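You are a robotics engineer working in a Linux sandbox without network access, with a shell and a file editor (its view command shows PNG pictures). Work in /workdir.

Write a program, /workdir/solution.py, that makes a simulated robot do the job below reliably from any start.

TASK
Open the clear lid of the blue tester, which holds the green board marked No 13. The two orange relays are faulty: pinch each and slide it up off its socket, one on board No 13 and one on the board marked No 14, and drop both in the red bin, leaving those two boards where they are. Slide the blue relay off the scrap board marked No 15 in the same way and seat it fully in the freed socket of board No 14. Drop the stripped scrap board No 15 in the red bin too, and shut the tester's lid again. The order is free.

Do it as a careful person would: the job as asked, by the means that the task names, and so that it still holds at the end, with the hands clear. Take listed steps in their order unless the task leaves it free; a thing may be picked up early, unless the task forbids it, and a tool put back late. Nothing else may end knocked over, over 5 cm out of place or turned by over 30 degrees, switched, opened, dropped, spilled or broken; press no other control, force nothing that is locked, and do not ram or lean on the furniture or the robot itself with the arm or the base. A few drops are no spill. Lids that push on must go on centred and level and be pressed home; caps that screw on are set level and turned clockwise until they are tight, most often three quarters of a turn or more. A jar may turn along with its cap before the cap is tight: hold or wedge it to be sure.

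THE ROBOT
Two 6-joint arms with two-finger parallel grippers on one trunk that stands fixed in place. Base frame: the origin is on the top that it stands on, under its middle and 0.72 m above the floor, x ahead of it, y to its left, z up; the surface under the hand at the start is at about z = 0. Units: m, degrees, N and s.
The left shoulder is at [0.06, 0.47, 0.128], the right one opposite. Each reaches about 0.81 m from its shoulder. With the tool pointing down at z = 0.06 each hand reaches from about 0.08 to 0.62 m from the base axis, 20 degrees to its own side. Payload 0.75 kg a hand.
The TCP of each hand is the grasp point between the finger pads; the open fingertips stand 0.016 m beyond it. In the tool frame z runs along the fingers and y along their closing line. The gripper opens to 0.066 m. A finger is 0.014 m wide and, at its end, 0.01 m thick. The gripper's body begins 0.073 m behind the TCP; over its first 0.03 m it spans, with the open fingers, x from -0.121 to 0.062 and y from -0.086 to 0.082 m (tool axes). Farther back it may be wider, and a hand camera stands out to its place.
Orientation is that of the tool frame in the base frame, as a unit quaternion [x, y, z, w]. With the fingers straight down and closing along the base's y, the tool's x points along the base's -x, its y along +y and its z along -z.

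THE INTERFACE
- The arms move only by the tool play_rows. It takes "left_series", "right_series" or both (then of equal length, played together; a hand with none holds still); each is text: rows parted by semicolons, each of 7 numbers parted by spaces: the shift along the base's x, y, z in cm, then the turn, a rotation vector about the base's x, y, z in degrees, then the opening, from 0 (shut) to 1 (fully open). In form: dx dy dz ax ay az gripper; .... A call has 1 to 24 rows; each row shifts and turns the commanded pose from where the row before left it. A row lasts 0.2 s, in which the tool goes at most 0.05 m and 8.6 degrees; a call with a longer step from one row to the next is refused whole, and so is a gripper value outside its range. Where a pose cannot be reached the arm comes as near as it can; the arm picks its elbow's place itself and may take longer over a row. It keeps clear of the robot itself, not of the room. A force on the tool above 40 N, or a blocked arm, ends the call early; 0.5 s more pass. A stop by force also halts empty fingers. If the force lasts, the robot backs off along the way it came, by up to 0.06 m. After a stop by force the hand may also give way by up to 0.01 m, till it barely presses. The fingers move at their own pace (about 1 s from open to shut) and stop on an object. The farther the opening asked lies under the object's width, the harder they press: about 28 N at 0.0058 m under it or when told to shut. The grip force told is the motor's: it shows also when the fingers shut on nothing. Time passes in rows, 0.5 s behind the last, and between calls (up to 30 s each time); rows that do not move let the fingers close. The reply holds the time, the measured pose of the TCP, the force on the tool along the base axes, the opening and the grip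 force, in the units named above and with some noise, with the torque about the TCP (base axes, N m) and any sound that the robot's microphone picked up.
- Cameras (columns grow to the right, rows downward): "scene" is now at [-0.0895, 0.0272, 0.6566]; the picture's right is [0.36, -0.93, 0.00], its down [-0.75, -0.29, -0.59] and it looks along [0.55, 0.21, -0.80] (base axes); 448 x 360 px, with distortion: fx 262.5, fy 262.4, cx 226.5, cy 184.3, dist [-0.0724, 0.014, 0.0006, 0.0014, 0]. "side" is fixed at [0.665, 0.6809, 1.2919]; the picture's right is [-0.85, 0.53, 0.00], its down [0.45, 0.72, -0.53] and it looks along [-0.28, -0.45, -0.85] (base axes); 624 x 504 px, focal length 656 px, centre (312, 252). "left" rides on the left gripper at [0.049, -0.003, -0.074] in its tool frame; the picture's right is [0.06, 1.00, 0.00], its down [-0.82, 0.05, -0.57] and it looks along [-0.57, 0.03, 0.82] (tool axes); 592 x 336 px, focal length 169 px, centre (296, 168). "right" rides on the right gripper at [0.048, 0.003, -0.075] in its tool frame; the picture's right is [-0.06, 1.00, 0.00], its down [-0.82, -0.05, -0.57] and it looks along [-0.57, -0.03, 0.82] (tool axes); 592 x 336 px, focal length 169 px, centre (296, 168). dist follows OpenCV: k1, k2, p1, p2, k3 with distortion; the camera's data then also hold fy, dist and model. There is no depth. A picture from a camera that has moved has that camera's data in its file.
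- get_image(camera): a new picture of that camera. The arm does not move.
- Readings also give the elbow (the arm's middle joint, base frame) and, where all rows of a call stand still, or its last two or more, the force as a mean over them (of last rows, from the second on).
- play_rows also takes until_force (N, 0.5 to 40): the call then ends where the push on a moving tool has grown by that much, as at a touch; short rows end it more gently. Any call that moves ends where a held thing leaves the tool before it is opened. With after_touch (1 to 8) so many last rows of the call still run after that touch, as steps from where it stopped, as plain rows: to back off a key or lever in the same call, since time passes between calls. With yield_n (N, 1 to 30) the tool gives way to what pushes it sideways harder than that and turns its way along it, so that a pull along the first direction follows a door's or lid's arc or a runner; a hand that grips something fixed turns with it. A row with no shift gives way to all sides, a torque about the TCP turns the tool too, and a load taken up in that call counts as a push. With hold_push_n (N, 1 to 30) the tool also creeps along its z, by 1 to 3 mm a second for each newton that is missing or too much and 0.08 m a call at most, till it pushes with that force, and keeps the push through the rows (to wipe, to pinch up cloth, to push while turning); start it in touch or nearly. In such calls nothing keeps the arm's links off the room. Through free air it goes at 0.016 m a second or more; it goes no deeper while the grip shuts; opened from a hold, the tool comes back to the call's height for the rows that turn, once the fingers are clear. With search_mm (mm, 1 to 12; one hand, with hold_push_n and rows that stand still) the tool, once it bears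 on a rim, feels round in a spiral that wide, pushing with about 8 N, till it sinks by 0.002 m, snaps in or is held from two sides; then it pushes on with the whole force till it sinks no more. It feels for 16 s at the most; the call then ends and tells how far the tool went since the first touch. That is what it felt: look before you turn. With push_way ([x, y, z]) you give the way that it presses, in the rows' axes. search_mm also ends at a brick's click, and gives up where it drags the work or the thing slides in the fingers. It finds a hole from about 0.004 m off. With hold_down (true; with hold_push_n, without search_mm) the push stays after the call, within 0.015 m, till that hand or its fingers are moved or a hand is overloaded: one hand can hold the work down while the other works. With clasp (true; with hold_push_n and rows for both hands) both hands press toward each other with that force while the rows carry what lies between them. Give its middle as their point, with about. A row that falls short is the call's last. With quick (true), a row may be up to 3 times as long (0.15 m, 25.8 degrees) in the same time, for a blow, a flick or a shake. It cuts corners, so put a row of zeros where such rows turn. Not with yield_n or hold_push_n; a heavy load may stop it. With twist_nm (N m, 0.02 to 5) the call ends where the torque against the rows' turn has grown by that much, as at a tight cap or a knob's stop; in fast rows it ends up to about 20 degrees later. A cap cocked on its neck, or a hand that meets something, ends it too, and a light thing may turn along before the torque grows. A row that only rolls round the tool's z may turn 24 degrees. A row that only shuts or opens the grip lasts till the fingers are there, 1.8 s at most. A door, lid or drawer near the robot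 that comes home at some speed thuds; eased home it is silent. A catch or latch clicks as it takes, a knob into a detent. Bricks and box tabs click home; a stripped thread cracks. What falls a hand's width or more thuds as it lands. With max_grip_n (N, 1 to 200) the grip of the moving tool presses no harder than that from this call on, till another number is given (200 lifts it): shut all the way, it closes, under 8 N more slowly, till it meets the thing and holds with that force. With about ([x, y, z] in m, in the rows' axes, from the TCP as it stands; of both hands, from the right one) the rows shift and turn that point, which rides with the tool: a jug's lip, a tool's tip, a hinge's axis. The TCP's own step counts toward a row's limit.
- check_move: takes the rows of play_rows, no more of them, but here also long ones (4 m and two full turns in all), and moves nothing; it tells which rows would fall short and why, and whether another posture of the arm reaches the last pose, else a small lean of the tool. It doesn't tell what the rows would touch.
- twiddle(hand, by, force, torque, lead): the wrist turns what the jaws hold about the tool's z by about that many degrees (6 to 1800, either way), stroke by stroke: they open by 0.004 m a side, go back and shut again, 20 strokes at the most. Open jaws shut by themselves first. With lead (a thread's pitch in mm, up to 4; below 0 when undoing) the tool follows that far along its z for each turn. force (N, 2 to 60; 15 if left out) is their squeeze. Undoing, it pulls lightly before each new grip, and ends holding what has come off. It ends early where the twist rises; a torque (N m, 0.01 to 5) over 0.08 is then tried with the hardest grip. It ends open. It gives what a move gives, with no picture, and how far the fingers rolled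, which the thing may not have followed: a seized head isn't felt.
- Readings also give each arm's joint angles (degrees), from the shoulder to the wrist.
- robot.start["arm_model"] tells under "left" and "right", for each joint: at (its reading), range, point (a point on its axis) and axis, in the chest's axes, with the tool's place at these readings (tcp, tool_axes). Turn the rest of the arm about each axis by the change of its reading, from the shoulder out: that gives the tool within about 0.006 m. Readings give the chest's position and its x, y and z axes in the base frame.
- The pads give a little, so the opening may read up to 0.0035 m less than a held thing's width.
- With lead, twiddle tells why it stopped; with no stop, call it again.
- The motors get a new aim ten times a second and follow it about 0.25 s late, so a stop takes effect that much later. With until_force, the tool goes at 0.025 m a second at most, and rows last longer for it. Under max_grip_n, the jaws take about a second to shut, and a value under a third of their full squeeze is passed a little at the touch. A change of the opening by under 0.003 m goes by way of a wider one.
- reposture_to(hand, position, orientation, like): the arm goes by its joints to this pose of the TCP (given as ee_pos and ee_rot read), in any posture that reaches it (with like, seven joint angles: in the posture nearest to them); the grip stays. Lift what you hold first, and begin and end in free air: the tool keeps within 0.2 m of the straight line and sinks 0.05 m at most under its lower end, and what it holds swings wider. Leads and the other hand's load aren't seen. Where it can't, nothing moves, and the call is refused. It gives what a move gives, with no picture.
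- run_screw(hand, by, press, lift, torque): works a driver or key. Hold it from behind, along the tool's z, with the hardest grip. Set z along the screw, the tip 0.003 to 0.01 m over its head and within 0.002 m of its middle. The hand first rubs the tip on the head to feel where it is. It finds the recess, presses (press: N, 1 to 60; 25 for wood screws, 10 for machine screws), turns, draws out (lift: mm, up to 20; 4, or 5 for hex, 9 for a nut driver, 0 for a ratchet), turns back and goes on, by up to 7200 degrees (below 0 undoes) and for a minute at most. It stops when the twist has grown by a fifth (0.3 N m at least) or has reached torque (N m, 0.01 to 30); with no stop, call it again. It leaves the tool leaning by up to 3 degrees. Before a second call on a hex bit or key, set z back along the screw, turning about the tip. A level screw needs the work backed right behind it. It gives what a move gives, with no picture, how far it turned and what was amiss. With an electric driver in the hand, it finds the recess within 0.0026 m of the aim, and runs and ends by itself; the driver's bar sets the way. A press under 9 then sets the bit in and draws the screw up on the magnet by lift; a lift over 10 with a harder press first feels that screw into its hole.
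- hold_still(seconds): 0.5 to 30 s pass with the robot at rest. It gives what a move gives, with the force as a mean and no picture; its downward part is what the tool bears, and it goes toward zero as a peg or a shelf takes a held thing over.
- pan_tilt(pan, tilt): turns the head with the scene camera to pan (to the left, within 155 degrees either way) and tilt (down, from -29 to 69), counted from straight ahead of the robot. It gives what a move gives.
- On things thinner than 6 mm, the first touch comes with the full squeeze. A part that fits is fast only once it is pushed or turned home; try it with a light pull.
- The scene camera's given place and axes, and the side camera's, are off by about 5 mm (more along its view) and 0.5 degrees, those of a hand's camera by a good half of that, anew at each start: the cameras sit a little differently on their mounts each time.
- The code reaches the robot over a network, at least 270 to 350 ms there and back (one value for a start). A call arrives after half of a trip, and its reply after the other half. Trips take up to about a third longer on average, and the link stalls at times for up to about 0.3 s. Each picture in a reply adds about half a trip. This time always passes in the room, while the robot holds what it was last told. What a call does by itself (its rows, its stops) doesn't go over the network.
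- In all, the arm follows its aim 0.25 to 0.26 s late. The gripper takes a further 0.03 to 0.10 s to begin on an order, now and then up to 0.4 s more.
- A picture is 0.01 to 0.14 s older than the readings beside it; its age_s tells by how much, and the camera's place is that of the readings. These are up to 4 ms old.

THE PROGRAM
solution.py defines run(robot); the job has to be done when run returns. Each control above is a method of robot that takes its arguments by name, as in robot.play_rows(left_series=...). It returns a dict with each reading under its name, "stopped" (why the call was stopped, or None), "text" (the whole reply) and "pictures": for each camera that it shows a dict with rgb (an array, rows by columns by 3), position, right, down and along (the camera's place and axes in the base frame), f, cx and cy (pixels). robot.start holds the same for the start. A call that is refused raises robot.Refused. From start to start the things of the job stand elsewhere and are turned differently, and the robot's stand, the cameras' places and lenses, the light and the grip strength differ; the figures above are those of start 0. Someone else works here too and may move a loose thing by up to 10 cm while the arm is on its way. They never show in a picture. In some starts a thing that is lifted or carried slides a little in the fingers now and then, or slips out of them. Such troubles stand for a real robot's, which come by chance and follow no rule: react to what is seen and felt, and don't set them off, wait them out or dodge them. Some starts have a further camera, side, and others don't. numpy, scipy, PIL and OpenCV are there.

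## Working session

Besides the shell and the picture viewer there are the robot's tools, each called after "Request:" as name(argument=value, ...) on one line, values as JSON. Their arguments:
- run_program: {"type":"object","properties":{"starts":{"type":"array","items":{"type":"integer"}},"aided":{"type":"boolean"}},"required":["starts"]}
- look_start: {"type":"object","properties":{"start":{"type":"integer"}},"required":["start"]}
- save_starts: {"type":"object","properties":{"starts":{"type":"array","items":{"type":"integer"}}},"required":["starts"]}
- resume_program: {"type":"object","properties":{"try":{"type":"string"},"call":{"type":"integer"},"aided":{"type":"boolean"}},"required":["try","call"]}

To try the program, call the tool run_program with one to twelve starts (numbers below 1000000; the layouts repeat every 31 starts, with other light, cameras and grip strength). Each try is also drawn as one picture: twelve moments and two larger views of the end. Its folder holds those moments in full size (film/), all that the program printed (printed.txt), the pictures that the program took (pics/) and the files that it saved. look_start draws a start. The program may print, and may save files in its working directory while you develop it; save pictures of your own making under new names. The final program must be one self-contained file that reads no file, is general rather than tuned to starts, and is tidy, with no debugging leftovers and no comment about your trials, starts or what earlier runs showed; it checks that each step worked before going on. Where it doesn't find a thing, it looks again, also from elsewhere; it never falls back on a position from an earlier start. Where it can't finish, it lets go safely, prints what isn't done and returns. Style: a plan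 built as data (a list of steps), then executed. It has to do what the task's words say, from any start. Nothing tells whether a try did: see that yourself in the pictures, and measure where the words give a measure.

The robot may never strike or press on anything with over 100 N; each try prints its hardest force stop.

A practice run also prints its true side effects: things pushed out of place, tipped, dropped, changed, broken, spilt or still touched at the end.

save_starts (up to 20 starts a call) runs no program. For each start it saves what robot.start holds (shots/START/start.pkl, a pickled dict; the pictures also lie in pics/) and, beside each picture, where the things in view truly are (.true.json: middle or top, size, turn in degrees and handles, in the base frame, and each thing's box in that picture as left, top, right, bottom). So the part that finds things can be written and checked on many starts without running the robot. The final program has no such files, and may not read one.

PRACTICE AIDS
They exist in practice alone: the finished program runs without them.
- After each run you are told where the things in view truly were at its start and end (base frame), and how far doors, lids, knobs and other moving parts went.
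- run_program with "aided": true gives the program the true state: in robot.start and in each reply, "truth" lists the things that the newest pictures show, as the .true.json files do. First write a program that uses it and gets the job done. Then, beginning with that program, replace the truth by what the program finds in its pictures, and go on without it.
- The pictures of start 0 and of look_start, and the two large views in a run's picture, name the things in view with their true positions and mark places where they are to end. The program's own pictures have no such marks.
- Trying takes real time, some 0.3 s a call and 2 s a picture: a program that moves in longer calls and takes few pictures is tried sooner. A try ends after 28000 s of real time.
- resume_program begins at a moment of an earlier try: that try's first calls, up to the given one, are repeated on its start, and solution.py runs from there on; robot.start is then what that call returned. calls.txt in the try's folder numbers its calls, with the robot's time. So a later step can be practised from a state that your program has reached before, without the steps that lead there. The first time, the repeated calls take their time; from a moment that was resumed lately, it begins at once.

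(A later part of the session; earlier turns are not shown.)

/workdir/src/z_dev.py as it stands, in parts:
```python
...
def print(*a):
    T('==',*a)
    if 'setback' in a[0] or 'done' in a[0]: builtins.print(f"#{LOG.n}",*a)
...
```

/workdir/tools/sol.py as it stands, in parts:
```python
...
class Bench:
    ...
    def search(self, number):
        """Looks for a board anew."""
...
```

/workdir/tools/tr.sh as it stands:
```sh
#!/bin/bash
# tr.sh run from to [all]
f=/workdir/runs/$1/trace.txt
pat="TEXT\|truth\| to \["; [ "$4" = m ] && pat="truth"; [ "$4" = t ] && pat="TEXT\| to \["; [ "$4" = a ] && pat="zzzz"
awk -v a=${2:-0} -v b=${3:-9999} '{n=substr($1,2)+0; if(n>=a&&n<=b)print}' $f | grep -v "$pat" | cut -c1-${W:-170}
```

Request:
run_program(starts=[2,6,9,10,11,12,13,14], aided=true)

```text
start 2: the program ran to its end; ended at 701 s after 266 calls; force stops 0; side effects: bare board was pushed out of place; picture: runs/012_start2/film.png
truly, at the start (base frame, m): tester lid middle [0.386, 0.37, 0.089], turned to -0.0 degrees (shut 0.0, open 85.0); relay middle [0.392, 0.422, 0.069], turned -90.0 degrees; reject bin middle [0.406, -0.095, 0.063], turned 85.0 degrees; relay middle [0.222, 0.152, 0.017], turned -90.0 degrees; relay middle [0.382, 0.152, 0.017], turned -90.0 degrees; relay socket of board No 14 top [0.222, 0.152, 0.002], turned -90.0 degrees; circuit board middle [0.38, 0.1, 0.01], turned -90.0 degrees; lid middle [0.43, -0.52, 0.236], turned -90.0 degrees; deionised water bottle middle [0.43, -0.52, 0.122], turned -90.0 degrees; tester power switch middle [0.267, 0.285, 0.071], turned to 0.0 degrees (shut 0.0, open 90.0); tester start button middle [0.267, 0.335, 0.061], slid to -0.0 (shut 0.0, open 0.004); antistatic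 brush middle [0.27, -0.55, 0.018], turned -90.0 degrees; spare gripper jaw middle [0.26, -0.46, 0.006], turned -90.0 degrees; stock bin middle [0.315, -0.295, 0.063], turned -90.0 degrees; circuit board middle [0.39, 0.37, 0.062], turned -90.0 degrees; relay middle [0.29, -0.321, 0.019], turned -92.0 degrees
truly, at the end (base frame, m): tester lid middle [0.488, 0.37, 0.151], turned to 85.0 degrees (shut 0.0, open 85.0); relay middle [0.4, -0.094, 0.019], turned 95.0 degrees; reject bin middle [0.406, -0.092, 0.063], turned 85.0 degrees; relay middle [0.451, -0.125, 0.02], turned -107.0 degrees; relay middle [0.223, 0.15, 0.017], turned -90.0 degrees; relay socket of board No 14 top [0.222, 0.151, 0.002], turned -90.0 degrees; circuit board middle [0.4, -0.08, 0.044], turned 175.0 degrees; lid middle [0.43, -0.52, 0.236], turned -90.0 degrees; tester power switch middle [0.267, 0.285, 0.071], turned to 0.0 degrees (shut 0.0, open 90.0); tester start button middle [0.267, 0.335, 0.061], slid to -0.0 (shut 0.0, open 0.004); deionised water bottle middle [0.43, -0.52, 0.122], turned -90.0 degrees; circuit board middle [0.38, 0.378, 0.07], turned -47.0 degrees; board tester middle [0.355, 0.37, 0.035], turned -90.0 degrees; antistatic brush middle [0.27, -0.55, 0.018], turned -90.0 degrees; spare gripper jaw middle [0.26, -0.46, 0.006], turned -90.0 degrees; stock bin middle [0.315, -0.295, 0.063], turned -90.0 degrees
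truly, parts that move: tester lid turns from 0 (shut) to 85 (open) degrees: -0 at the start, -0 to 85 on the way, 85 at the end; tester power switch turns from 0 (shut) to 90 (open) degrees: 0 at the start, 0 to 0 on the way, 0 at the end; tester start button slides from 0 (shut) to 4 (open) mm: -0 at the start, -0 to -0 on the way, -0 at the end; loader magazine door turns from 0 (shut) to 90 (open) degrees: 0 at the start, 0 to 0 on the way, 0 at the end
#46   setback: board No 13 did not show where it was last seen
#72   setback: the lid's handle was not found
#88   setback: the lid's handle was not found
#104   setback: the lid's handle was not found
#120   setback: the lid's handle was not found
#136   setback: the lid's handle was not found
#152   setback: the lid's handle was not found
#168   setback: the lid's handle was not found
#184   setback: the lid's handle was not found
#266 Not done: shut the tester's lid

start 6: the program ran to its end; ended at 453 s after 179 calls; force stops 0; side effects: none; picture: runs/012_start6/film.png
truly, at the start (base frame, m): tester lid middle [0.386, 0.42, 0.089], turned to -0.0 degrees (shut 0.0, open 85.0); relay middle [0.392, 0.472, 0.069], turned -90.0 degrees; reject bin middle [0.198, -0.067, 0.063], turned 84.0 degrees; relay middle [0.222, 0.202, 0.017], turned -90.0 degrees; relay middle [0.382, 0.202, 0.017], turned -90.0 degrees; relay socket of board No 14 top [0.222, 0.202, 0.002], turned -90.0 degrees; circuit board middle [0.38, 0.15, 0.01], turned -90.0 degrees; lid middle [0.43, -0.47, 0.236], turned -90.0 degrees; deionised water bottle middle [0.43, -0.47, 0.122], turned -90.0 degrees; tester start button middle [0.267, 0.385, 0.061], slid to -0.0 (shut 0.0, open 0.004); tester power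 switch middle [0.267, 0.335, 0.071], turned to 0.0 degrees (shut 0.0, open 90.0); antistatic brush middle [0.27, -0.5, 0.018], turned -90.0 degrees; circuit board middle [0.39, 0.42, 0.062], turned -90.0 degrees; spare gripper jaw middle [0.26, -0.41, 0.006], turned -90.0 degrees; board tester middle [0.355, 0.42, 0.035], turned -90.0 degrees; circuit board middle [0.435, -0.66, 0.064], turned -90.0 degrees
truly, at the end (base frame, m): tester lid middle [0.386, 0.42, 0.089], turned to -0.0 degrees (shut 0.0, open 85.0); relay middle [0.222, -0.062, 0.02], turned 23.0 degrees; reject bin middle [0.198, -0.068, 0.063], turned 84.0 degrees; relay middle [0.192, -0.093, 0.02], turned -54.0 degrees; relay middle [0.224, 0.202, 0.017], turned -90.0 degrees; relay socket of board No 14 top [0.223, 0.203, 0.002], turned -90.0 degrees; circuit board middle [0.193, -0.079, 0.046], turned 174.0 degrees; lid middle [0.43, -0.47, 0.236], turned -90.0 degrees; tester power switch middle [0.267, 0.335, 0.071], turned to 0.0 degrees (shut 0.0, open 90.0); tester start button middle [0.267, 0.385, 0.061], slid to -0.0 (shut 0.0, open 0.004); deionised water bottle middle [0.43, -0.47, 0.122], turned -90.0 degrees; antistatic brush middle [0.27, -0.5, 0.018], turned -90.0 degrees; circuit board middle [0.391, 0.42, 0.062], turned -90.0 degrees; board tester middle [0.355, 0.42, 0.035], turned -90.0 degrees; spare gripper jaw middle [0.26, -0.41, 0.006], turned -90.0 degrees; circuit board middle [0.221, 0.151, 0.01], turned -90.0 degrees
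truly, parts that move: tester lid turns from 0 (shut) to 85 (open) degrees: -0 at the start, -0 to 84 on the way, -0 at the end; tester start button slides from 0 (shut) to 4 (open) mm: -0 at the start, -0 to -0 on the way, -0 at the end; tester power switch turns from 0 (shut) to 90 (open) degrees: 0 at the start, 0 to 0 on the way, 0 at the end
#47   setback: stopped in row 10 (left hand): the held thing left the tool; the commanded pose is now the measured one
#179 All done.

start 9: the program ran to its end; ended at 363 s after 148 calls; force stops 0; side effects: none; picture: runs/012_start9/film.png
truly, at the start (base frame, m): tester lid middle [0.386, 0.42, 0.089], turned to -0.0 degrees (shut 0.0, open 85.0); relay middle [0.392, 0.472, 0.069], turned -90.0 degrees; reject bin middle [0.354, -0.062, 0.063], turned 91.0 degrees; relay middle [0.222, 0.202, 0.017], turned -90.0 degrees; relay middle [0.382, 0.202, 0.017], turned -90.0 degrees; relay socket of board No 14 top [0.222, 0.202, 0.002], turned -90.0 degrees; circuit board middle [0.38, 0.15, 0.01], turned -90.0 degrees; lid middle [0.43, -0.47, 0.236], turned -90.0 degrees; deionised water bottle middle [0.43, -0.47, 0.122], turned -90.0 degrees; antistatic brush middle [0.27, -0.5, 0.018], turned -90.0 degrees; tester power switch middle [0.267, 0.335, 0.071], turned to 0.0 degrees (shut 0.0, open 90.0); tester start button middle [0.267, 0.385, 0.061], slid to -0.0 (shut 0.0, open 0.004); spare gripper jaw middle [0.26, -0.41, 0.006], turned -90.0 degrees; circuit board middle [0.435, -0.66, 0.064], turned -90.0 degrees; stock bin middle [0.315, -0.245, 0.063], turned -90.0 degrees; relay middle [0.29, -0.271, 0.019], turned -92.0 degrees
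truly, at the end (base frame, m): tester lid middle [0.386, 0.42, 0.089], turned to -0.0 degrees (shut 0.0, open 85.0); relay middle [0.311, -0.07, 0.019], turned -142.0 degrees; reject bin middle [0.353, -0.062, 0.063], turned 91.0 degrees; relay middle [0.368, -0.099, 0.02], turned -174.0 degrees; relay middle [0.221, 0.202, 0.017], turned -90.0 degrees; relay socket of board No 14 top [0.221, 0.202, 0.002], turned -90.0 degrees; circuit board middle [0.361, -0.048, 0.039], turned -179.0 degrees; lid middle [0.43, -0.47, 0.236], turned -90.0 degrees; tester power switch middle [0.267, 0.335, 0.071], turned to 0.0 degrees (shut 0.0, open 90.0); tester start button middle [0.267, 0.385, 0.061], slid to -0.0 (shut 0.0, open 0.004); deionised water bottle middle [0.43, -0.47, 0.122], turned -90.0 degrees; antistatic brush middle [0.27, -0.5, 0.018], turned -90.0 degrees; circuit board middle [0.389, 0.42, 0.062], turned -89.0 degrees; board tester middle [0.355, 0.42, 0.035], turned -90.0 degrees; spare gripper jaw middle [0.26, -0.41, 0.006], turned -90.0 degrees; circuit board middle [0.22, 0.15, 0.01], turned -90.0 degrees
truly, parts that move: tester lid turns from 0 (shut) to 85 (open) degrees: -0 at the start, -0 to 85 on the way, -0 at the end; tester power switch turns from 0 (shut) to 90 (open) degrees: 0 at the start, 0 to 0 on the way, 0 at the end; tester start button slides from 0 (shut) to 4 (open) mm: -0 at the start, -0 to -0 on the way, -0 at the end; loader magazine door turns from 0 (shut) to 90 (open) degrees: 0 at the start, 0 to 0 on the way, 0 at the end
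#148 All done.

start 10: the program ran to its end; ended at 468 s after 184 calls; force stops 0; side effects: none; picture: runs/012_start10/film.png
truly, at the start (base frame, m): tester lid middle [0.386, 0.42, 0.089], turned to -0.0 degrees (shut 0.0, open 85.0); relay middle [0.392, 0.472, 0.069], turned -90.0 degrees; reject bin middle [0.252, -0.057, 0.063], turned 90.0 degrees; relay middle [0.222, 0.202, 0.017], turned -90.0 degrees; relay middle [0.382, 0.202, 0.017], turned -90.0 degrees; relay socket of board No 14 top [0.222, 0.202, 0.002], turned -90.0 degrees; circuit board middle [0.38, 0.15, 0.01], turned -90.0 degrees; lid middle [0.43, -0.47, 0.236], turned -90.0 degrees; deionised water bottle middle [0.43, -0.47, 0.122], turned -90.0 degrees; tester power switch middle [0.267, 0.335, 0.071], turned to 0.0 degrees (shut 0.0, open 90.0); tester start button middle [0.267, 0.385, 0.061], slid to -0.0 (shut 0.0, open 0.004); circuit board middle [0.39, 0.42, 0.062], turned -90.0 degrees; antistatic brush middle [0.27, -0.5, 0.018], turned -90.0 degrees; board tester middle [0.355, 0.42, 0.035], turned -90.0 degrees; spare gripper jaw middle [0.26, -0.41, 0.006], turned -90.0 degrees; circuit board middle [0.435, -0.66, 0.064], turned -90.0 degrees
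truly, at the end (base frame, m): tester lid middle [0.386, 0.42, 0.089], turned to -0.0 degrees (shut 0.0, open 85.0); relay middle [0.189, -0.074, 0.029], turned -97.0 degrees; reject bin middle [0.252, -0.057, 0.063], turned 90.0 degrees; relay middle [0.282, -0.081, 0.019], turned -48.0 degrees; relay middle [0.223, 0.198, 0.017], turned -90.0 degrees; relay socket of board No 14 top [0.223, 0.199, 0.002], turned -90.0 degrees; circuit board middle [0.254, -0.037, 0.048], turned 177.0 degrees; lid middle [0.43, -0.47, 0.236], turned -90.0 degrees; tester power switch middle [0.267, 0.335, 0.071], turned to 0.0 degrees (shut 0.0, open 90.0); tester start button middle [0.267, 0.385, 0.061], slid to -0.0 (shut 0.0, open 0.004); deionised water bottle middle [0.43, -0.47, 0.122], turned -90.0 degrees; antistatic brush middle [0.27, -0.5, 0.018], turned -90.0 degrees; circuit board middle [0.39, 0.42, 0.062], turned -90.0 degrees; board tester middle [0.355, 0.42, 0.035], turned -90.0 degrees; spare gripper jaw middle [0.26, -0.41, 0.006], turned -90.0 degrees; circuit board middle [0.221, 0.147, 0.01], turned -90.0 degrees
truly, parts that move: tester lid turns from 0 (shut) to 85 (open) degrees: -0 at the start, -0 to 84.4 on the way, -0 at the end; tester power switch turns from 0 (shut) to 90 (open) degrees: 0 at the start, 0 to 0 on the way, 0 at the end; tester start button slides from 0 (shut) to 4 (open) mm: -0 at the start, -0 to -0 on the way, -0 at the end
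#184 All done.

start 11: the program ran to its end; ended at 389 s after 153 calls; force stops 0; side effects: none; picture: runs/012_start11/film.png
truly, at the start (base frame, m): tester lid middle [0.386, 0.42, 0.089], turned to -0.0 degrees (shut 0.0, open 85.0); relay middle [0.392, 0.472, 0.069], turned -90.0 degrees; reject bin middle [0.407, -0.046, 0.063], turned 74.0 degrees; relay middle [0.222, 0.202, 0.017], turned -90.0 degrees; relay middle [0.382, 0.202, 0.017], turned -90.0 degrees; relay socket of board No 14 top [0.222, 0.202, 0.002], turned -90.0 degrees; circuit board middle [0.38, 0.15, 0.01], turned -90.0 degrees; lid middle [0.43, -0.47, 0.236], turned -90.0 degrees; deionised water bottle middle [0.43, -0.47, 0.122], turned -90.0 degrees; tester power switch middle [0.267, 0.335, 0.071], turned to 0.0 degrees (shut 0.0, open 90.0); tester start button middle [0.267, 0.385, 0.061], slid to -0.0 (shut 0.0, open 0.004); circuit board middle [0.39, 0.42, 0.062], turned -90.0 degrees; board tester middle [0.355, 0.42, 0.035], turned -90.0 degrees; antistatic brush middle [0.27, -0.5, 0.018], turned -90.0 degrees; spare gripper jaw middle [0.26, -0.41, 0.006], turned -90.0 degrees; circuit board middle [0.435, -0.66, 0.064], turned -90.0 degrees
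truly, at the end (base frame, m): tester lid middle [0.384, 0.42, 0.089], turned to 0.0 degrees (shut 0.0, open 85.0); relay middle [0.329, -0.054, 0.02], turned -104.0 degrees; reject bin middle [0.407, -0.044, 0.063], turned 74.0 degrees; relay middle [0.431, -0.076, 0.019], turned -126.0 degrees; relay middle [0.223, 0.2, 0.017], turned -90.0 degrees; relay socket of board No 14 top [0.222, 0.201, 0.002], turned -90.0 degrees; circuit board middle [0.403, -0.024, 0.037], turned 164.0 degrees; lid middle [0.43, -0.47, 0.236], turned -90.0 degrees; tester power switch middle [0.265, 0.335, 0.071], turned to 0.0 degrees (shut 0.0, open 90.0); tester start button middle [0.265, 0.385, 0.061], slid to -0.0 (shut 0.0, open 0.004); deionised water bottle middle [0.43, -0.47, 0.122], turned -90.0 degrees; antistatic brush middle [0.27, -0.5, 0.018], turned -90.0 degrees; circuit board middle [0.387, 0.42, 0.062], turned -90.0 degrees; spare gripper jaw middle [0.26, -0.41, 0.006], turned -90.0 degrees; board tester middle [0.353, 0.42, 0.035], turned -90.0 degrees; circuit board middle [0.22, 0.149, 0.01], turned -90.0 degrees
truly, parts that move: tester lid turns from 0 (shut) to 85 (open) degrees: -0 at the start, -0 to 83 on the way, 0 at the end; tester power switch turns from 0 (shut) to 90 (open) degrees: 0 at the start, 0 to 0 on the way, 0 at the end; tester start button slides from 0 (shut) to 4 (open) mm: -0 at the start, -0 to -0 on the way, -0 at the end; loader magazine door turns from 0 (shut) to 90 (open) degrees: 0 at the start, 0 to 0 on the way, 0 at the end
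#153 All done.

start 12: the program ran to its end; ended at 459 s after 173 calls; force stops 1, the hardest at 47 N; side effects: bare board was dropped, not set down; picture: runs/012_start12/film.png
truly, at the start (base frame, m): tester lid middle [0.386, 0.47, 0.089], turned to -0.0 degrees (shut 0.0, open 85.0); relay middle [0.392, 0.522, 0.069], turned -90.0 degrees; reject bin middle [0.441, -0.016, 0.063], turned 84.0 degrees; relay middle [0.222, 0.252, 0.017], turned -90.0 degrees; relay middle [0.382, 0.252, 0.017], turned -90.0 degrees; relay socket of board No 14 top [0.222, 0.252, 0.002], turned -90.0 degrees; circuit board middle [0.38, 0.2, 0.01], turned -90.0 degrees; lid middle [0.43, -0.42, 0.236], turned -90.0 degrees; tester power switch middle [0.267, 0.385, 0.071], turned to 0.0 degrees (shut 0.0, open 90.0); deionised water bottle middle [0.43, -0.42, 0.122], turned -90.0 degrees; tester start button middle [0.267, 0.435, 0.061], slid to -0.0 (shut 0.0, open 0.004); circuit board middle [0.39, 0.47, 0.062], turned -90.0 degrees; antistatic brush middle [0.27, -0.45, 0.018], turned -90.0 degrees; board tester middle [0.355, 0.47, 0.035], turned -90.0 degrees; circuit board middle [0.435, -0.61, 0.064], turned -90.0 degrees; spare gripper jaw middle [0.26, -0.36, 0.006], turned -90.0 degrees
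truly, at the end (base frame, m): tester lid middle [0.386, 0.47, 0.089], turned to -0.0 degrees (shut 0.0, open 85.0); relay middle [0.519, -0.066, 0.019], turned 61.0 degrees; reject bin middle [0.441, -0.016, 0.063], turned 84.0 degrees; relay middle [0.477, 0.002, 0.02], turned -152.0 degrees; relay middle [0.223, 0.251, 0.017], turned -90.0 degrees; relay socket of board No 14 top [0.222, 0.252, 0.002], turned -90.0 degrees; circuit board middle [0.432, -0.024, 0.037], turned 174.0 degrees; lid middle [0.43, -0.42, 0.236], turned -90.0 degrees; tester power switch middle [0.267, 0.385, 0.071], turned to 0.0 degrees (shut 0.0, open 90.0); deionised water bottle middle [0.43, -0.42, 0.122], turned -90.0 degrees; tester start button middle [0.267, 0.435, 0.061], slid to -0.0 (shut 0.0, open 0.004); antistatic brush middle [0.27, -0.45, 0.018], turned -90.0 degrees; circuit board middle [0.221, 0.2, 0.01], turned -90.0 degrees; circuit board middle [0.435, -0.61, 0.064], turned -90.0 degrees; spare gripper jaw middle [0.26, -0.36, 0.006], turned -90.0 degrees; circuit board middle [0.475, -0.61, 0.064], turned -90.0 degrees
truly, parts that move: tester lid turns from 0 (shut) to 85 (open) degrees: -0 at the start, -0 to 82.7 on the way, -0 at the end; tester power switch turns from 0 (shut) to 90 (open) degrees: 0 at the start, 0 to 0 on the way, 0 at the end; tester start button slides from 0 (shut) to 4 (open) mm: -0 at the start, -0 to -0 on the way, -0 at the end; loader magazine door turns from 0 (shut) to 90 (open) degrees: 0 at the start, 0 to 0 on the way, 0 at the end; top pedestal drawer slides from 0 (shut) to 455 (open) mm: 0 at the start, 0 to 0 on the way, 0 at the end
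#45   setback: board No 13 did not show where it was last seen
#132   setback: stopped in row 6 (left hand): the force on the tool passed its limit at 47 N (the readings are from after the stop); the commanded pose is now the measured one
#173 All done.

start 13: the program ran to its end; ended at 388 s after 151 calls; force stops 0; side effects: none; picture: runs/012_start13/film.png
truly, at the start (base frame, m): tester lid middle [0.386, 0.42, 0.089], turned to -0.0 degrees (shut 0.0, open 85.0); relay middle [0.392, 0.472, 0.069], turned -90.0 degrees; reject bin middle [0.235, -0.061, 0.063], turned 91.0 degrees; relay middle [0.222, 0.202, 0.017], turned -90.0 degrees; relay middle [0.382, 0.202, 0.017], turned -90.0 degrees; relay socket of board No 14 top [0.222, 0.202, 0.002], turned -90.0 degrees; circuit board middle [0.38, 0.15, 0.01], turned -90.0 degrees; lid middle [0.43, -0.47, 0.236], turned -90.0 degrees; deionised water bottle middle [0.43, -0.47, 0.122], turned -90.0 degrees; tester start button middle [0.267, 0.385, 0.061], slid to -0.0 (shut 0.0, open 0.004); tester power switch middle [0.267, 0.335, 0.071], turned to 0.0 degrees (shut 0.0, open 90.0); circuit board middle [0.39, 0.42, 0.062], turned -90.0 degrees; board tester middle [0.355, 0.42, 0.035], turned -90.0 degrees; antistatic brush middle [0.27, -0.5, 0.018], turned -90.0 degrees; spare gripper jaw middle [0.26, -0.41, 0.006], turned -90.0 degrees; circuit board middle [0.435, -0.66, 0.064], turned -90.0 degrees
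truly, at the end (base frame, m): tester lid middle [0.386, 0.42, 0.089], turned to -0.0 degrees (shut 0.0, open 85.0); relay middle [0.174, -0.024, 0.02], turned -7.0 degrees; reject bin middle [0.234, -0.06, 0.063], turned 91.0 degrees; relay middle [0.244, -0.063, 0.019], turned -89.0 degrees; relay middle [0.224, 0.197, 0.017], turned -90.0 degrees; relay socket of board No 14 top [0.223, 0.198, 0.002], turned -90.0 degrees; circuit board middle [0.234, -0.052, 0.045], turned -180.0 degrees; lid middle [0.43, -0.47, 0.236], turned -90.0 degrees; tester power switch middle [0.267, 0.335, 0.071], turned to 0.0 degrees (shut 0.0, open 90.0); tester start button middle [0.267, 0.385, 0.061], slid to -0.0 (shut 0.0, open 0.004); deionised water bottle middle [0.43, -0.47, 0.122], turned -90.0 degrees; antistatic brush middle [0.27, -0.5, 0.018], turned -90.0 degrees; circuit board middle [0.39, 0.42, 0.062], turned -90.0 degrees; board tester middle [0.355, 0.42, 0.035], turned -90.0 degrees; spare gripper jaw middle [0.26, -0.41, 0.006], turned -90.0 degrees; circuit board middle [0.221, 0.146, 0.01], turned -90.0 degrees
truly, parts that move: tester lid turns from 0 (shut) to 85 (open) degrees: -0 at the start, -0 to 85 on the way, -0 at the end; tester start button slides from 0 (shut) to 4 (open) mm: -0 at the start, -0 to -0 on the way, -0 at the end; tester power switch turns from 0 (shut) to 90 (open) degrees: 0 at the start, 0 to 0 on the way, 0 at the end
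#151 All done.

start 14: the program ran to its end; ended at 415 s after 162 calls; force stops 0; side effects: none; picture: runs/012_start14/film.png
truly, at the start (base frame, m): tester lid middle [0.386, 0.37, 0.089], turned to -0.0 degrees (shut 0.0, open 85.0); relay middle [0.392, 0.422, 0.069], turned -90.0 degrees; reject bin middle [0.416, -0.1, 0.063], turned -107.0 degrees; relay middle [0.222, 0.152, 0.017], turned -90.0 degrees; relay middle [0.382, 0.152, 0.017], turned -90.0 degrees; relay socket of board No 14 top [0.222, 0.152, 0.002], turned -90.0 degrees; circuit board middle [0.38, 0.1, 0.01], turned -90.0 degrees; lid middle [0.43, -0.52, 0.236], turned -90.0 degrees; deionised water bottle middle [0.43, -0.52, 0.122], turned -90.0 degrees; tester power switch middle [0.267, 0.285, 0.071], turned to 0.0 degrees (shut 0.0, open 90.0); tester start button middle [0.267, 0.335, 0.061], slid to -0.0 (shut 0.0, open 0.004); circuit board middle [0.39, 0.37, 0.062], turned -90.0 degrees; board tester middle [0.355, 0.37, 0.035], turned -90.0 degrees; antistatic brush middle [0.27, -0.55, 0.018], turned -90.0 degrees; spare gripper jaw middle [0.26, -0.46, 0.006], turned -90.0 degrees; stock bin middle [0.315, -0.295, 0.063], turned -90.0 degrees
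truly, at the end (base frame, m): tester lid middle [0.386, 0.37, 0.089], turned to -0.0 degrees (shut 0.0, open 85.0); relay middle [0.43, -0.073, 0.02], turned 72.0 degrees; reject bin middle [0.416, -0.099, 0.063], turned -107.0 degrees; relay middle [0.448, -0.144, 0.019], turned -92.0 degrees; relay middle [0.221, 0.15, 0.017], turned -90.0 degrees; relay socket of board No 14 top [0.222, 0.151, 0.002], turned -90.0 degrees; circuit board middle [0.425, -0.11, 0.045], turned 162.0 degrees; lid middle [0.43, -0.52, 0.236], turned -90.0 degrees; tester power switch middle [0.267, 0.285, 0.071], turned to 0.0 degrees (shut 0.0, open 90.0); tester start button middle [0.267, 0.335, 0.061], slid to -0.0 (shut 0.0, open 0.004); deionised water bottle middle [0.43, -0.52, 0.122], turned -90.0 degrees; circuit board middle [0.39, 0.369, 0.062], turned -90.0 degrees; antistatic brush middle [0.27, -0.55, 0.018], turned -90.0 degrees; board tester middle [0.355, 0.37, 0.035], turned -90.0 degrees; spare gripper jaw middle [0.26, -0.46, 0.006], turned -90.0 degrees; stock bin middle [0.315, -0.295, 0.063], turned -90.0 degrees
truly, parts that move: tester lid turns from 0 (shut) to 85 (open) degrees: -0 at the start, -0 to 85 on the way, -0 at the end; tester power switch turns from 0 (shut) to 90 (open) degrees: 0 at the start, 0 to 0 on the way, 0 at the end; tester start button slides from 0 (shut) to 4 (open) mm: -0 at the start, -0 to -0 on the way, -0 at the end; loader magazine door turns from 0 (shut) to 90 (open) degrees: 0 at the start, 0 to 0 on the way, 0 at the end
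#162 All done.
```

```bash
cd /workdir; W=200 tools/tr.sh 012_start2 28 50 a | cut -c1-210; echo; W=200 tools/tr.sh 012_start12 28 47 a
```

```text
#28 t85  to [358.7 365.3 287. ] lean 0 err [-1.4  0.9  2.3][-0.1 -0.4 -0.1] op 24.0
#28 t85 == drop the relay of board No 13 in the bin
#31 t99  to [370.4 417.5 135.5] lean 15 err [-0.5  0.4 -0.6][ 0.1  0.2 -0. ] op 24.0
#33 t101       truth relay[0.392, 0.422, 0.069]-90.0/0 relay[0.222, 0.152, 0.017]-90.0/0 relay[0.382, 0.152, 0.017]-90.0/0 circu[0.38, 0.1, 0.01]-90.0/0 circu[0.39, 0.37, 0.062]-90.0/0
#33 t101     board 68 [2.4 1.8 3.7][-0.3 -0.6 -1.9]
#34 t105  to [382.8 420.2 101.7] lean 15 err [-0.5 -0.6  0.4][ 0.  -0.1  0.1] op 55.9
#35 t105       truth relay[0.392, 0.422, 0.069]-90.0/0 relay[0.222, 0.152, 0.017]-90.0/0 relay[0.382, 0.152, 0.017]-90.0/0 circu[0.38, 0.1, 0.01]-90.0/0 circu[0.39, 0.37, 0.062]-90.0/0
#35 t105     board 54 [-0.8 -0.8 -0.1][-0.1  0.1 -0.3]
#36 t109  to [388.8 419.4  77.6] lean 15 err [-0.9 -0.3 -0.5][-0.2 -0.2  0.1] op 55.9
#38 t113  to [387.4 419.4  81.3] lean 15 err [-0.6  0.4  1.8][-0.1 -0.1 -0.1] op 38.9
#39 t115  to [387.4 419.4  86.3] lean 15 err [0.6 0.2 1. ][ 0.1 -0.   0. ] op 38.9
#40 t118  to [387.4 419.4  95.3] lean 15 err [-0.7  0.7 -0.1][ 0.1 -0.  -0.1] op 38.9
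#41 t118       truth relay[0.392, 0.421, 0.087]-90.0/0 relay[0.222, 0.152, 0.017]-90.0/0 relay[0.382, 0.152, 0.017]-90.0/0 circu[0.38, 0.1, 0.01]-90.0/0 circu[0.389, 0.369, 0.08]-90.0/0
#41 t118     board 7 None
#42 t122  to [385.9 418.4 190. ] lean 15 err [ 0.1 -0.  -0.3][0.1 0.1 0.1] op 38.9
#43 t122       truth relay[0.391, 0.418, 0.181]-91.0/0 relay[0.222, 0.152, 0.017]-90.0/0 relay[0.382, 0.152, 0.017]-90.0/0 circu[0.38, 0.1, 0.01]-90.0/0 circu[0.388, 0.366, 0.174]-91.0/0
#45 t132  to [360. 445. 210.] lean 0 err [0.9 0.1 0.3][-0.1 -0.3 -0. ] op 31.0
#46 t132       truth relay[0.36, 0.443, 0.195]90.0/32 relay[0.222, 0.152, 0.017]-90.0/0 relay[0.382, 0.152, 0.017]-90.0/0 circu[0.38, 0.1, 0.01]-90.0/0 circu[0.38, 0.378, 0.07]-47.0/5
#46 t132     board 11 None
#46 t132     board 46 [379.6 383.   59.2][ 1.3 -5.3 42.8]
#46 t132 ==   setback: board No 13 did not show where it was last seen
#47 t145  to [362.4 446.3 220.5] lean 5 err [ 0.5  1.1 -1.5][-0.2  0.2  0.1] op 31.0
#48 t145       truth relay[0.362, 0.445, 0.213]90.0/32 relay[0.222, 0.152, 0.017]-90.0/0 relay[0.382, 0.152, 0.017]-90.0/0 circu[0.38, 0.1, 0.01]-90.0/0 circu[0.38, 0.378, 0.07]-47.0/5
#48 t145     watch_bin False 0.96 [414.4 -95.3   0. ][-0.   0.  -4.4]
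#49 t152  to [369.6 -91.8 190. ] lean 36 err [-1.1  0.8 -0.9][-0.1  0.2  0. ] op 31.0
#50 t152       truth relay[0.375, -0.096, 0.182]78.0/58 relay[0.222, 0.152, 0.017]-90.0/0 relay[0.382, 0.152, 0.017]-90.0/0 circu[0.38, 0.1, 0.01]-90.0/0
#50 t152     watch_bin False 1.11 [414.4 -95.3   0. ][-0.   0.  -4.4]

#28 t82  to [358.6 476.8 287. ] lean 0 err [ 0.8 -0.8 -0.9][ 0.  -0.1 -0.2] op 23.8
#28 t82 == drop the relay of board No 13 in the bin
#29 t89  to [359.  528.8 128.6] lean 30 err [-0.9  0.4 -0.3][-0.2 -0.1  0. ] op 23.8
#31 t90       truth relay[0.392, 0.522, 0.069]-90.0/0 relay[0.222, 0.252, 0.017]-90.0/0 relay[0.382, 0.252, 0.017]-90.0/0 circu[0.38, 0.2, 0.01]-90.0/0 circu[0.39, 0.47, 0.062]-90.0/0
#31 t90     board 52 [ -9.6 -10.2  -2.6][ 0.4  1.2 -4.2]
#32 t94  to [372.3 518.2  98.3] lean 30 err [-0.6  0.3  0.7][ 0.1 -0.2  0.1] op 55.5
#33 t94       truth relay[0.392, 0.522, 0.069]-90.0/0 relay[0.222, 0.252, 0.017]-90.0/0 relay[0.382, 0.252, 0.017]-90.0/0 circu[0.38, 0.2, 0.01]-90.0/0 circu[0.39, 0.47, 0.062]-90.0/0
#33 t94     board 52 [ 1.3 -0.7  0.8][-0.3 -0.3 -0.6]
#34 t98  to [386.4 516.3  76.6] lean 30 err [-2.3  0.5 -0.5][-0.   0.4  0.2] op 55.5
#35 t100  to [386.4 516.3  76.6] lean 30 err [-0.5 -1.  -1. ][ 0.3  0.2 -0.2] op 55.4
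#37 t104  to [385.7 515.5  79.8] lean 30 err [-1.9 -0.2 -0.2][-0.  0.  0.] op 39.2
#38 t106  to [385.7 515.5  84.8] lean 30 err [-0.6  0.4 -0.7][ 0.   0.2 -0. ] op 39.2
#39 t108  to [385.7 515.5  93.8] lean 30 err [-0.4  0.9 -1.4][0.  0.3 0.4] op 39.2
#40 t108       truth relay[0.391, 0.522, 0.086]-90.0/2 relay[0.222, 0.252, 0.017]-90.0/0 relay[0.382, 0.252, 0.017]-90.0/0 circu[0.38, 0.2, 0.01]-90.0/0 circu[0.39, 0.47, 0.079]-90.0/2
#40 t108     board 10 None
#41 t113  to [383.1 517.8 190. ] lean 30 err [-0.2 -0.8  1.3][-0.2 -0.2 -0. ] op 31.2
#42 t113       truth relay[0.39, 0.517, 0.181]-91.0/3 relay[0.222, 0.252, 0.017]-90.0/0 relay[0.382, 0.252, 0.017]-90.0/0 circu[0.38, 0.2, 0.01]-90.0/0 circu[0.39, 0.485, 0.065]-89.0/2
#44 t122  to [360. 535. 210.] lean 0 err [ 1.4  0.5 -1.2][-0.6 -0.  -0.3] op 31.2
#45 t122       truth relay[0.363, 0.531, 0.193]95.0/27 relay[0.222, 0.252, 0.017]-90.0/0 relay[0.382, 0.252, 0.017]-90.0/0 circu[0.38, 0.2, 0.01]-90.0/0 circu[0.39, 0.485, 0.065]-89.0/2
#45 t122     board 10 None
#45 t122     board 59 [384.6 488.1  56.9][ 2.1 -0.3 -3.7]
#45 t122 ==   setback: board No 13 did not show where it was last seen
#46 t136  to [361.7 536.3 222. ] lean 3 err [-0.7 -0.8 -2.4][-0.5 -0.1 -0.3] op 31.2
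#47 t136       truth relay[0.363, 0.531, 0.211]94.0/27 relay[0.222, 0.252, 0.017]-90.0/0 relay[0.382, 0.252, 0.017]-90.0/0 circu[0.38, 0.2, 0.01]-90.0/0 circu[0.39, 0.485, 0.065]-89.0/2
#47 t136     watch_bin False 0.86 [450.1  -6.5   0. ][-0.  -0.  -6.5]
```

```bash
cd /workdir; W=190 tools/tr.sh 012_start12 118 150 a | sed 's/relay\[0.[45][^ ]* [^ ]* [^ ]* //g'; for r in 012_start{2,6,9,10,11,12,13,14}; do echo $r $(grep -c foot runs/$r/trace.txt) $(grep -o "op 3[0-9]\.." runs/$r/trace.txt | sort | uniq -c | awk '$3>33&&$3<40{printf "%s x%s ",$3,$1}'); done
```

```text
#118 t303       truth relay[0.222, 0.253, 0.02]-89.0/1 circu[0.379, 0.201, 0.01]-90.0/0 circu[0.22, 0.2, 0.01]-90.0/0 ci
#118 t303     board 58 [-0.3 -0.   0.1][-0.   0.1 -0.1]
#118 t303     label [ 0. -0. -0.][-0. -0. -0.]
#118 t303     foot [0.1 1.  3. ] off 1.1 high 3.1
#119 t308  to [231.3 251.8  25.7] lean 2 err [-0.1 -0.6  2.5][-0.3 -0.2 -0. ] op 31.0
#120 t310  to [231.2 251.2  28.2] lean 2 err [ 0.4 -0.2  0.2][-0.  -0.  -0.1] op 31.0
#122 t314  to [232.6 251.   58.4] lean 2 err [ 0.7 -0.6  3. ][-0.8 -0.1 -0.1] op 51.2
#123 t316  to [227.4 252.2  76.6] lean 0 err [-0.5  0.8  0.6][ 0.1 -0.3  0.3] op 51.2
#124 t316       truth relay[0.223, 0.251, 0.017]-90.0/0 circu[0.379, 0.201, 0.01]-90.0/0 circu[0.221, 0.2, 0.01]-90.0/0 
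#124 t316     board 68 [ 3.5 -0.1 -0.1][ 0.2 -0.6  0.8]
#124 t316     label [ 0.7 -0.6 -0.5][ 0.4 -1.   0.2]
#124 t316     foot [ 1.  -0.4 -0.5] off 1.0 high 0.1
#124 t316 == drop board No 15 in the bin
#125 t320  to [227.  252.9 190. ] lean 0 err [-1.6  1.   2.9][-0.3 -0.2  0.4] op 51.2
#126 t320       truth relay[0.223, 0.251, 0.017]-90.0/0 circu[0.379, 0.201, 0.01]-90.0/0 circu[0.221, 0.2, 0.01]-90.0/0 
#127 t326  to [360. 590. 210.] lean 0 err [-1.6 -2.3  1.1][ 0.3 -0.2 -0.5] op 51.2
#128 t326       truth relay[0.223, 0.251, 0.017]-90.0/0 circu[0.379, 0.201, 0.01]-90.0/0 circu[0.39, 0.485, 0.065]-89.0/
#128 t326     board 0 None
#128 t326     board 63 [361.7 493.4  49.5][ 4.5  6.  -3.7]
#129 t344  to [326.4 489.8 135.5] lean 8 err [0.2 0.9 0.5][ 0.3  0.1 -0.1] op 51.2
#131 t346       truth relay[0.223, 0.251, 0.017]-90.0/0 circu[0.379, 0.201, 0.01]-90.0/0 circu[0.39, 0.485, 0.065]-89.0/
#131 t346     board 41 [22.  -5.4  3.1][-0.6 -1.9 -1.3]
#132 t349 TEXT ['stops so far: 1, the hardest at 47 N', 'stopped in row 6 (left hand): the force on the tool passed its limit at 47 N (the readings are from after the stop); the commanded po
#132 t349 ==   setback: stopped in row 6 (left hand): the force on the tool passed its limit at 47 N (the readings are from after the stop); the commanded pose is now the measured one
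#133 t350 TEXT ['stops so far: 1, the hardest at 47 N']
#134 t352 TEXT ['stops so far: 1, the hardest at 47 N']
#135 t354 TEXT ['stops so far: 1, the hardest at 47 N']
#135 t354  to [339.9 485.1 179.2] lean 6 err [ 0.2 -0.1 -0.5][ 0.2 -0.2 -0.3] op 58.7
#136 t356 TEXT ['stops so far: 1, the hardest at 47 N']
#136 t356  to [340.1 485.  190. ] lean 6 err [-0.4  0.3 -1.1][-0.1 -0.1 -0.3] op 58.7
#137 t356       truth relay[0.223, 0.251, 0.017]-90.0/0 circu[0.379, 0.201, 0.01]-90.0/0 circu[0.39, 0.485, 0.065]-89.0/
#138 t362 TEXT ['stops so far: 1, the hardest at 47 N']
#138 t362  to [360. 530. 210.] lean 0 err [-0.5 -1.2  0.4][ 0.3  0.1 -0.4] op 58.7
#139 t362       truth relay[0.223, 0.251, 0.017]-90.0/0 circu[0.379, 0.201, 0.01]-90.0/0 circu[0.39, 0.485, 0.065]-89.0/
#139 t362     board 11 None
#139 t362     board 63 [370.9 495.4  51.9][ 5.1  5.1 -3.5]
#140 t378 TEXT ['stops so far: 1, the hardest at 47 N']
#140 t378  to [360. 190. 210.] lean 0 err [-1.2  0.5  3.6][ 0.  -0.1  0. ] op 58.7
#141 t378       truth relay[0.223, 0.251, 0.017]-90.0/0 circu[0.379, 0.201, 0.01]-90.0/0 circu[0.221, 0.2, 0.01]-90.0/0
#141 t378     board 55 [403.1 185.3  -3.6][-3.7 -5.7 -3.1]
#142 t388 TEXT ['stops so far: 1, the hardest at 47 N']
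#142 t388  to [433.3 180.9  82.3] lean 7 err [-1.3 -2.  -3.5][ 0.4  0.2 -0. ] op 58.7
#143 t390 TEXT ['stops so far: 1, the hardest at 47 N']
#144 t390       truth relay[0.223, 0.251, 0.017]-90.0/0 circu[0.379, 0.201, 0.01]-90.0/0 circu[0.221, 0.2, 0.01]-90.0/0
#144 t390     board 56 [-12.9  14.9  -6. ][ 0.3  1.4 -1.9]
#145 t394 TEXT ['stops so far: 1, the hardest at 47 N']
#145 t394  to [424.9 192.   40.6] lean 6 err [-1.1 -1.4 -0.3][ 0.2 -0.  -0.3] op 36.6
#146 t394       truth relay[0.223, 0.251, 0.017]-90.0/0 circu[0.379, 0.201, 0.01]-90.0/0 circu[0.221, 0.2, 0.01]-90.0/0 
#146 t394     board 55 [-4.2  2.2  1.2][-0.2  0.1 -0.7]
#147 t398 TEXT ['stops so far: 1, the hardest at 47 N']
#147 t398  to [422.4 192.2  16.9] lean 6 err [-0.3 -1.7 -0.5][ 0.  -0.1  0. ] op 36.6
#148 t399 TEXT ['stops so far: 1, the hardest at 47 N']
#148 t399  to [422.4 192.2  16.9] lean 6 err [-2.2  1.5 -2.6][ 0.4  0.5 -0. ] op 36.6
#149 t402 TEXT ['stops so far: 1, the hardest at 47 N']
#149 t402  to [422.4 192.2  16.9] lean 6 err [ 1.  -1.8 -0. ][-0.1 -0.4 -0.3] op 36.6
#150 t403 TEXT ['stops so far: 1, the hardest at 47 N']
#150 t403  to [422.4 192.2  16.9] lean 6 err [-0.9  1.2 -2.3][0.1 0.2 0. ] op 36.6
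012_start2 5 35.8 x3 38.9 x4
012_start6 5 35.7 x2
012_start9 7 36.0 x2
012_start10 24 36.0 x2
012_start11 8 35.9 x2
012_start12 8 36.6 x5 39.2 x3
012_start13 8 36.3 x2
012_start14 12 35.9 x5
```

```bash
cd /workdir; tools/tr.sh 012_start6 44 70 t | sed 's/circu.*//' ; grep -B1 "foot" runs/012_start10/trace.txt | grep foot | cut -c1-80
```

```text
#45 t122       truth relay[0.392, 0.473, 0.088]-89.0/2 relay[0.222, 0.202, 0.017]-90.0/0 relay[0.382, 0.202, 0.017]-90.0/0 
#45 t122     board 41 [ 0.3  0.8 -0.3][-0.1 -0.1  0.1]
#46 t122       truth relay[0.392, 0.473, 0.088]-89.0/2 relay[0.222, 0.202, 0.017]-90.0/0 relay[0.382, 0.202, 0.017]-90.0/0 
#46 t122     watch_bin False 0.79 [204.4 -66.   -0. ][ 0.   0.  -6.4]
#47 t129 ==   setback: stopped in row 10 (left hand): the held thing left the tool; the commanded pose is now the measured one
#52 t137       truth relay[0.391, 0.42, 0.07]30.0/90 relay[0.222, 0.202, 0.017]-90.0/0 relay[0.382, 0.202, 0.017]-90.0/0 
#55 t146       truth relay[0.391, 0.42, 0.07]30.0/90 relay[0.222, 0.202, 0.017]-90.0/0 relay[0.382, 0.202, 0.017]-90.0/0 
#57 t150       truth relay[0.391, 0.42, 0.07]-156.0/90 relay[0.222, 0.202, 0.017]-90.0/0 relay[0.382, 0.202, 0.017]-90.0/0 
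#57 t150     stray [392.9 422.1  67.5][-6.3  1.5 33. ]
#61 t163       truth relay[0.391, 0.42, 0.07]-73.0/90 relay[0.222, 0.202, 0.017]-90.0/0 relay[0.382, 0.202, 0.017]-90.0/0 
#64 t168       truth relay[0.391, 0.42, 0.07]-73.0/90 relay[0.222, 0.202, 0.017]-90.0/0 relay[0.382, 0.202, 0.017]-90.0/0 
#104 t267     foot [4.3 0.  2.7] off 4.6 high 6.3
#106 t274     foot [ 2.7 -1.1  5.9] off 2.7 high 6.1
#108 t279     foot [ 0.8 -0.5 10.7] off 0.8 high 10.8
#110 t282     foot [ 0.4 -0.3  7.2] off 0.4 high 7.4
#112 t287     foot [ 1.8 -1.9  5.6] off 1.9 high 6.1
#114 t291     foot [-0.2  0.9  8.2] off 1.0 high 8.3
#116 t295     foot [ 1.  -0.8  8.6] off 1.0 high 8.7
#118 t299     foot [ 1.7 -0.2  8.9] off 1.7 high 9.0
#120 t304     foot [ 0.5 -0.1  9.2] off 0.6 high 9.2
#122 t308     foot [-0.  -1.9  5.2] off 1.9 high 5.6
#124 t312     foot [-0.6  0.9  8.1] off 0.9 high 8.2
#126 t317     foot [-0.2  1.4  7.6] off 1.4 high 7.7
#128 t321     foot [ 0.2 -1.3  9.6] off 1.3 high 9.7
#130 t325     foot [-0.4  0.4  7.8] off 0.5 high 8.0
#132 t329     foot [ 0.7 -1.7  5.5] off 1.8 high 5.7
#134 t334     foot [-0.1 -0.   8.4] off 0.2 high 8.6
#136 t338     foot [-0.9 -0.5  4.5] off 0.9 high 5.5
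#138 t342     foot [-0.2 -0.8  9. ] off 0.9 high 9.1
#140 t346     foot [ 1.2 -1.8  8.5] off 1.8 high 8.8
#142 t350     foot [-1.5  1.1  7.4] off 1.5 high 7.6
#144 t354     foot [-0.4  0.3  8.5] off 0.4 high 8.6
#146 t358     foot [ 0.5 -0.3  2.3] off 0.6 high 2.5
#152 t370     foot [ 0.9 -1.  -0.4] off 1.0 high -0.2
#183 t462     foot [ 1.  -1.  -0.6] off 1.1 high -0.3
```

```bash
cd /workdir; cat > tools/desc.py <<'EOF'
import re,sys,glob,numpy as np
np.set_printoptions(precision=1,suppress=True,linewidth=200)
al=[]
for f in sorted(sum((glob.glob(f'/workdir/runs/{p}/trace.txt') for p in sys.argv[1:]),[])):
    rows=[]
    for l in open(f):
        m=re.search(r'foot \[(.*)\] off (\S+) high (\S+)',l)
        if m: rows.append([*map(float,m[1].split()),float(m[2]),float(m[3])])
    rows=np.array(rows); out=[]
    for a,b in zip(rows,rows[1:]):
        if a[3]<=0.8 and 4.8<=a[4]<10: out.append(f'{a[:2]}>{b[:3]}'); al.append(np.r_[a[:2],b[:3]])
    print(f.split('/')[-2],len(rows),' '.join(out))
al=np.array(al); print(al.mean(0),al.std(0),(al[:,4]<4.8).mean())
EOF
python3 tools/desc.py '011*' '012*'
```

```text
011_start2 0 
011_start5 6 [ 0.2 -0.2]>[ 0.2 -0.   3.4]
011_start6 0 
012_start10 24 [ 0.4 -0.3]>[ 1.8 -1.9  5.6] [ 0.5 -0.1]>[-0.  -1.9  5.2] [-0.4  0.4]>[ 0.7 -1.7  5.5] [-0.1 -0. ]>[-0.9 -0.5  4.5] [-0.4  0.3]>[ 0.5 -0.3  2.3]
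012_start11 8 [-0.7  0.3]>[0.8 0.7 3.3]
012_start12 8 [-0.2  0.2]>[2.2 0.3 5.2] [-0.2  0. ]>[0.1 1.  3. ]
012_start13 8 [-0.3 -0.7]>[ 0.3 -0.3  3.6]
012_start14 12 [ 0.1 -0.7]>[-0.4 -1.2  9.8] [ 0.5 -0.2]>[-0.4 -1.7  5.5] [0.6 0.4]>[-1.4 -0.3  6. ] [-0.4 -0.6]>[-0.7 -0.3  1.9]
012_start2 5 [-0.6  0.2]>[-0.1  0.3  2.8]
012_start6 5 [-0.5  0. ]>[0.7 0.7 4.1]
012_start9 7 [0.1 0.6]>[-0.4  0.1  3.2]
[-0.1 -0.   0.2 -0.4  4.4] [0.4 0.4 0.9 0.9 1.8] 0.5882352941176471
```

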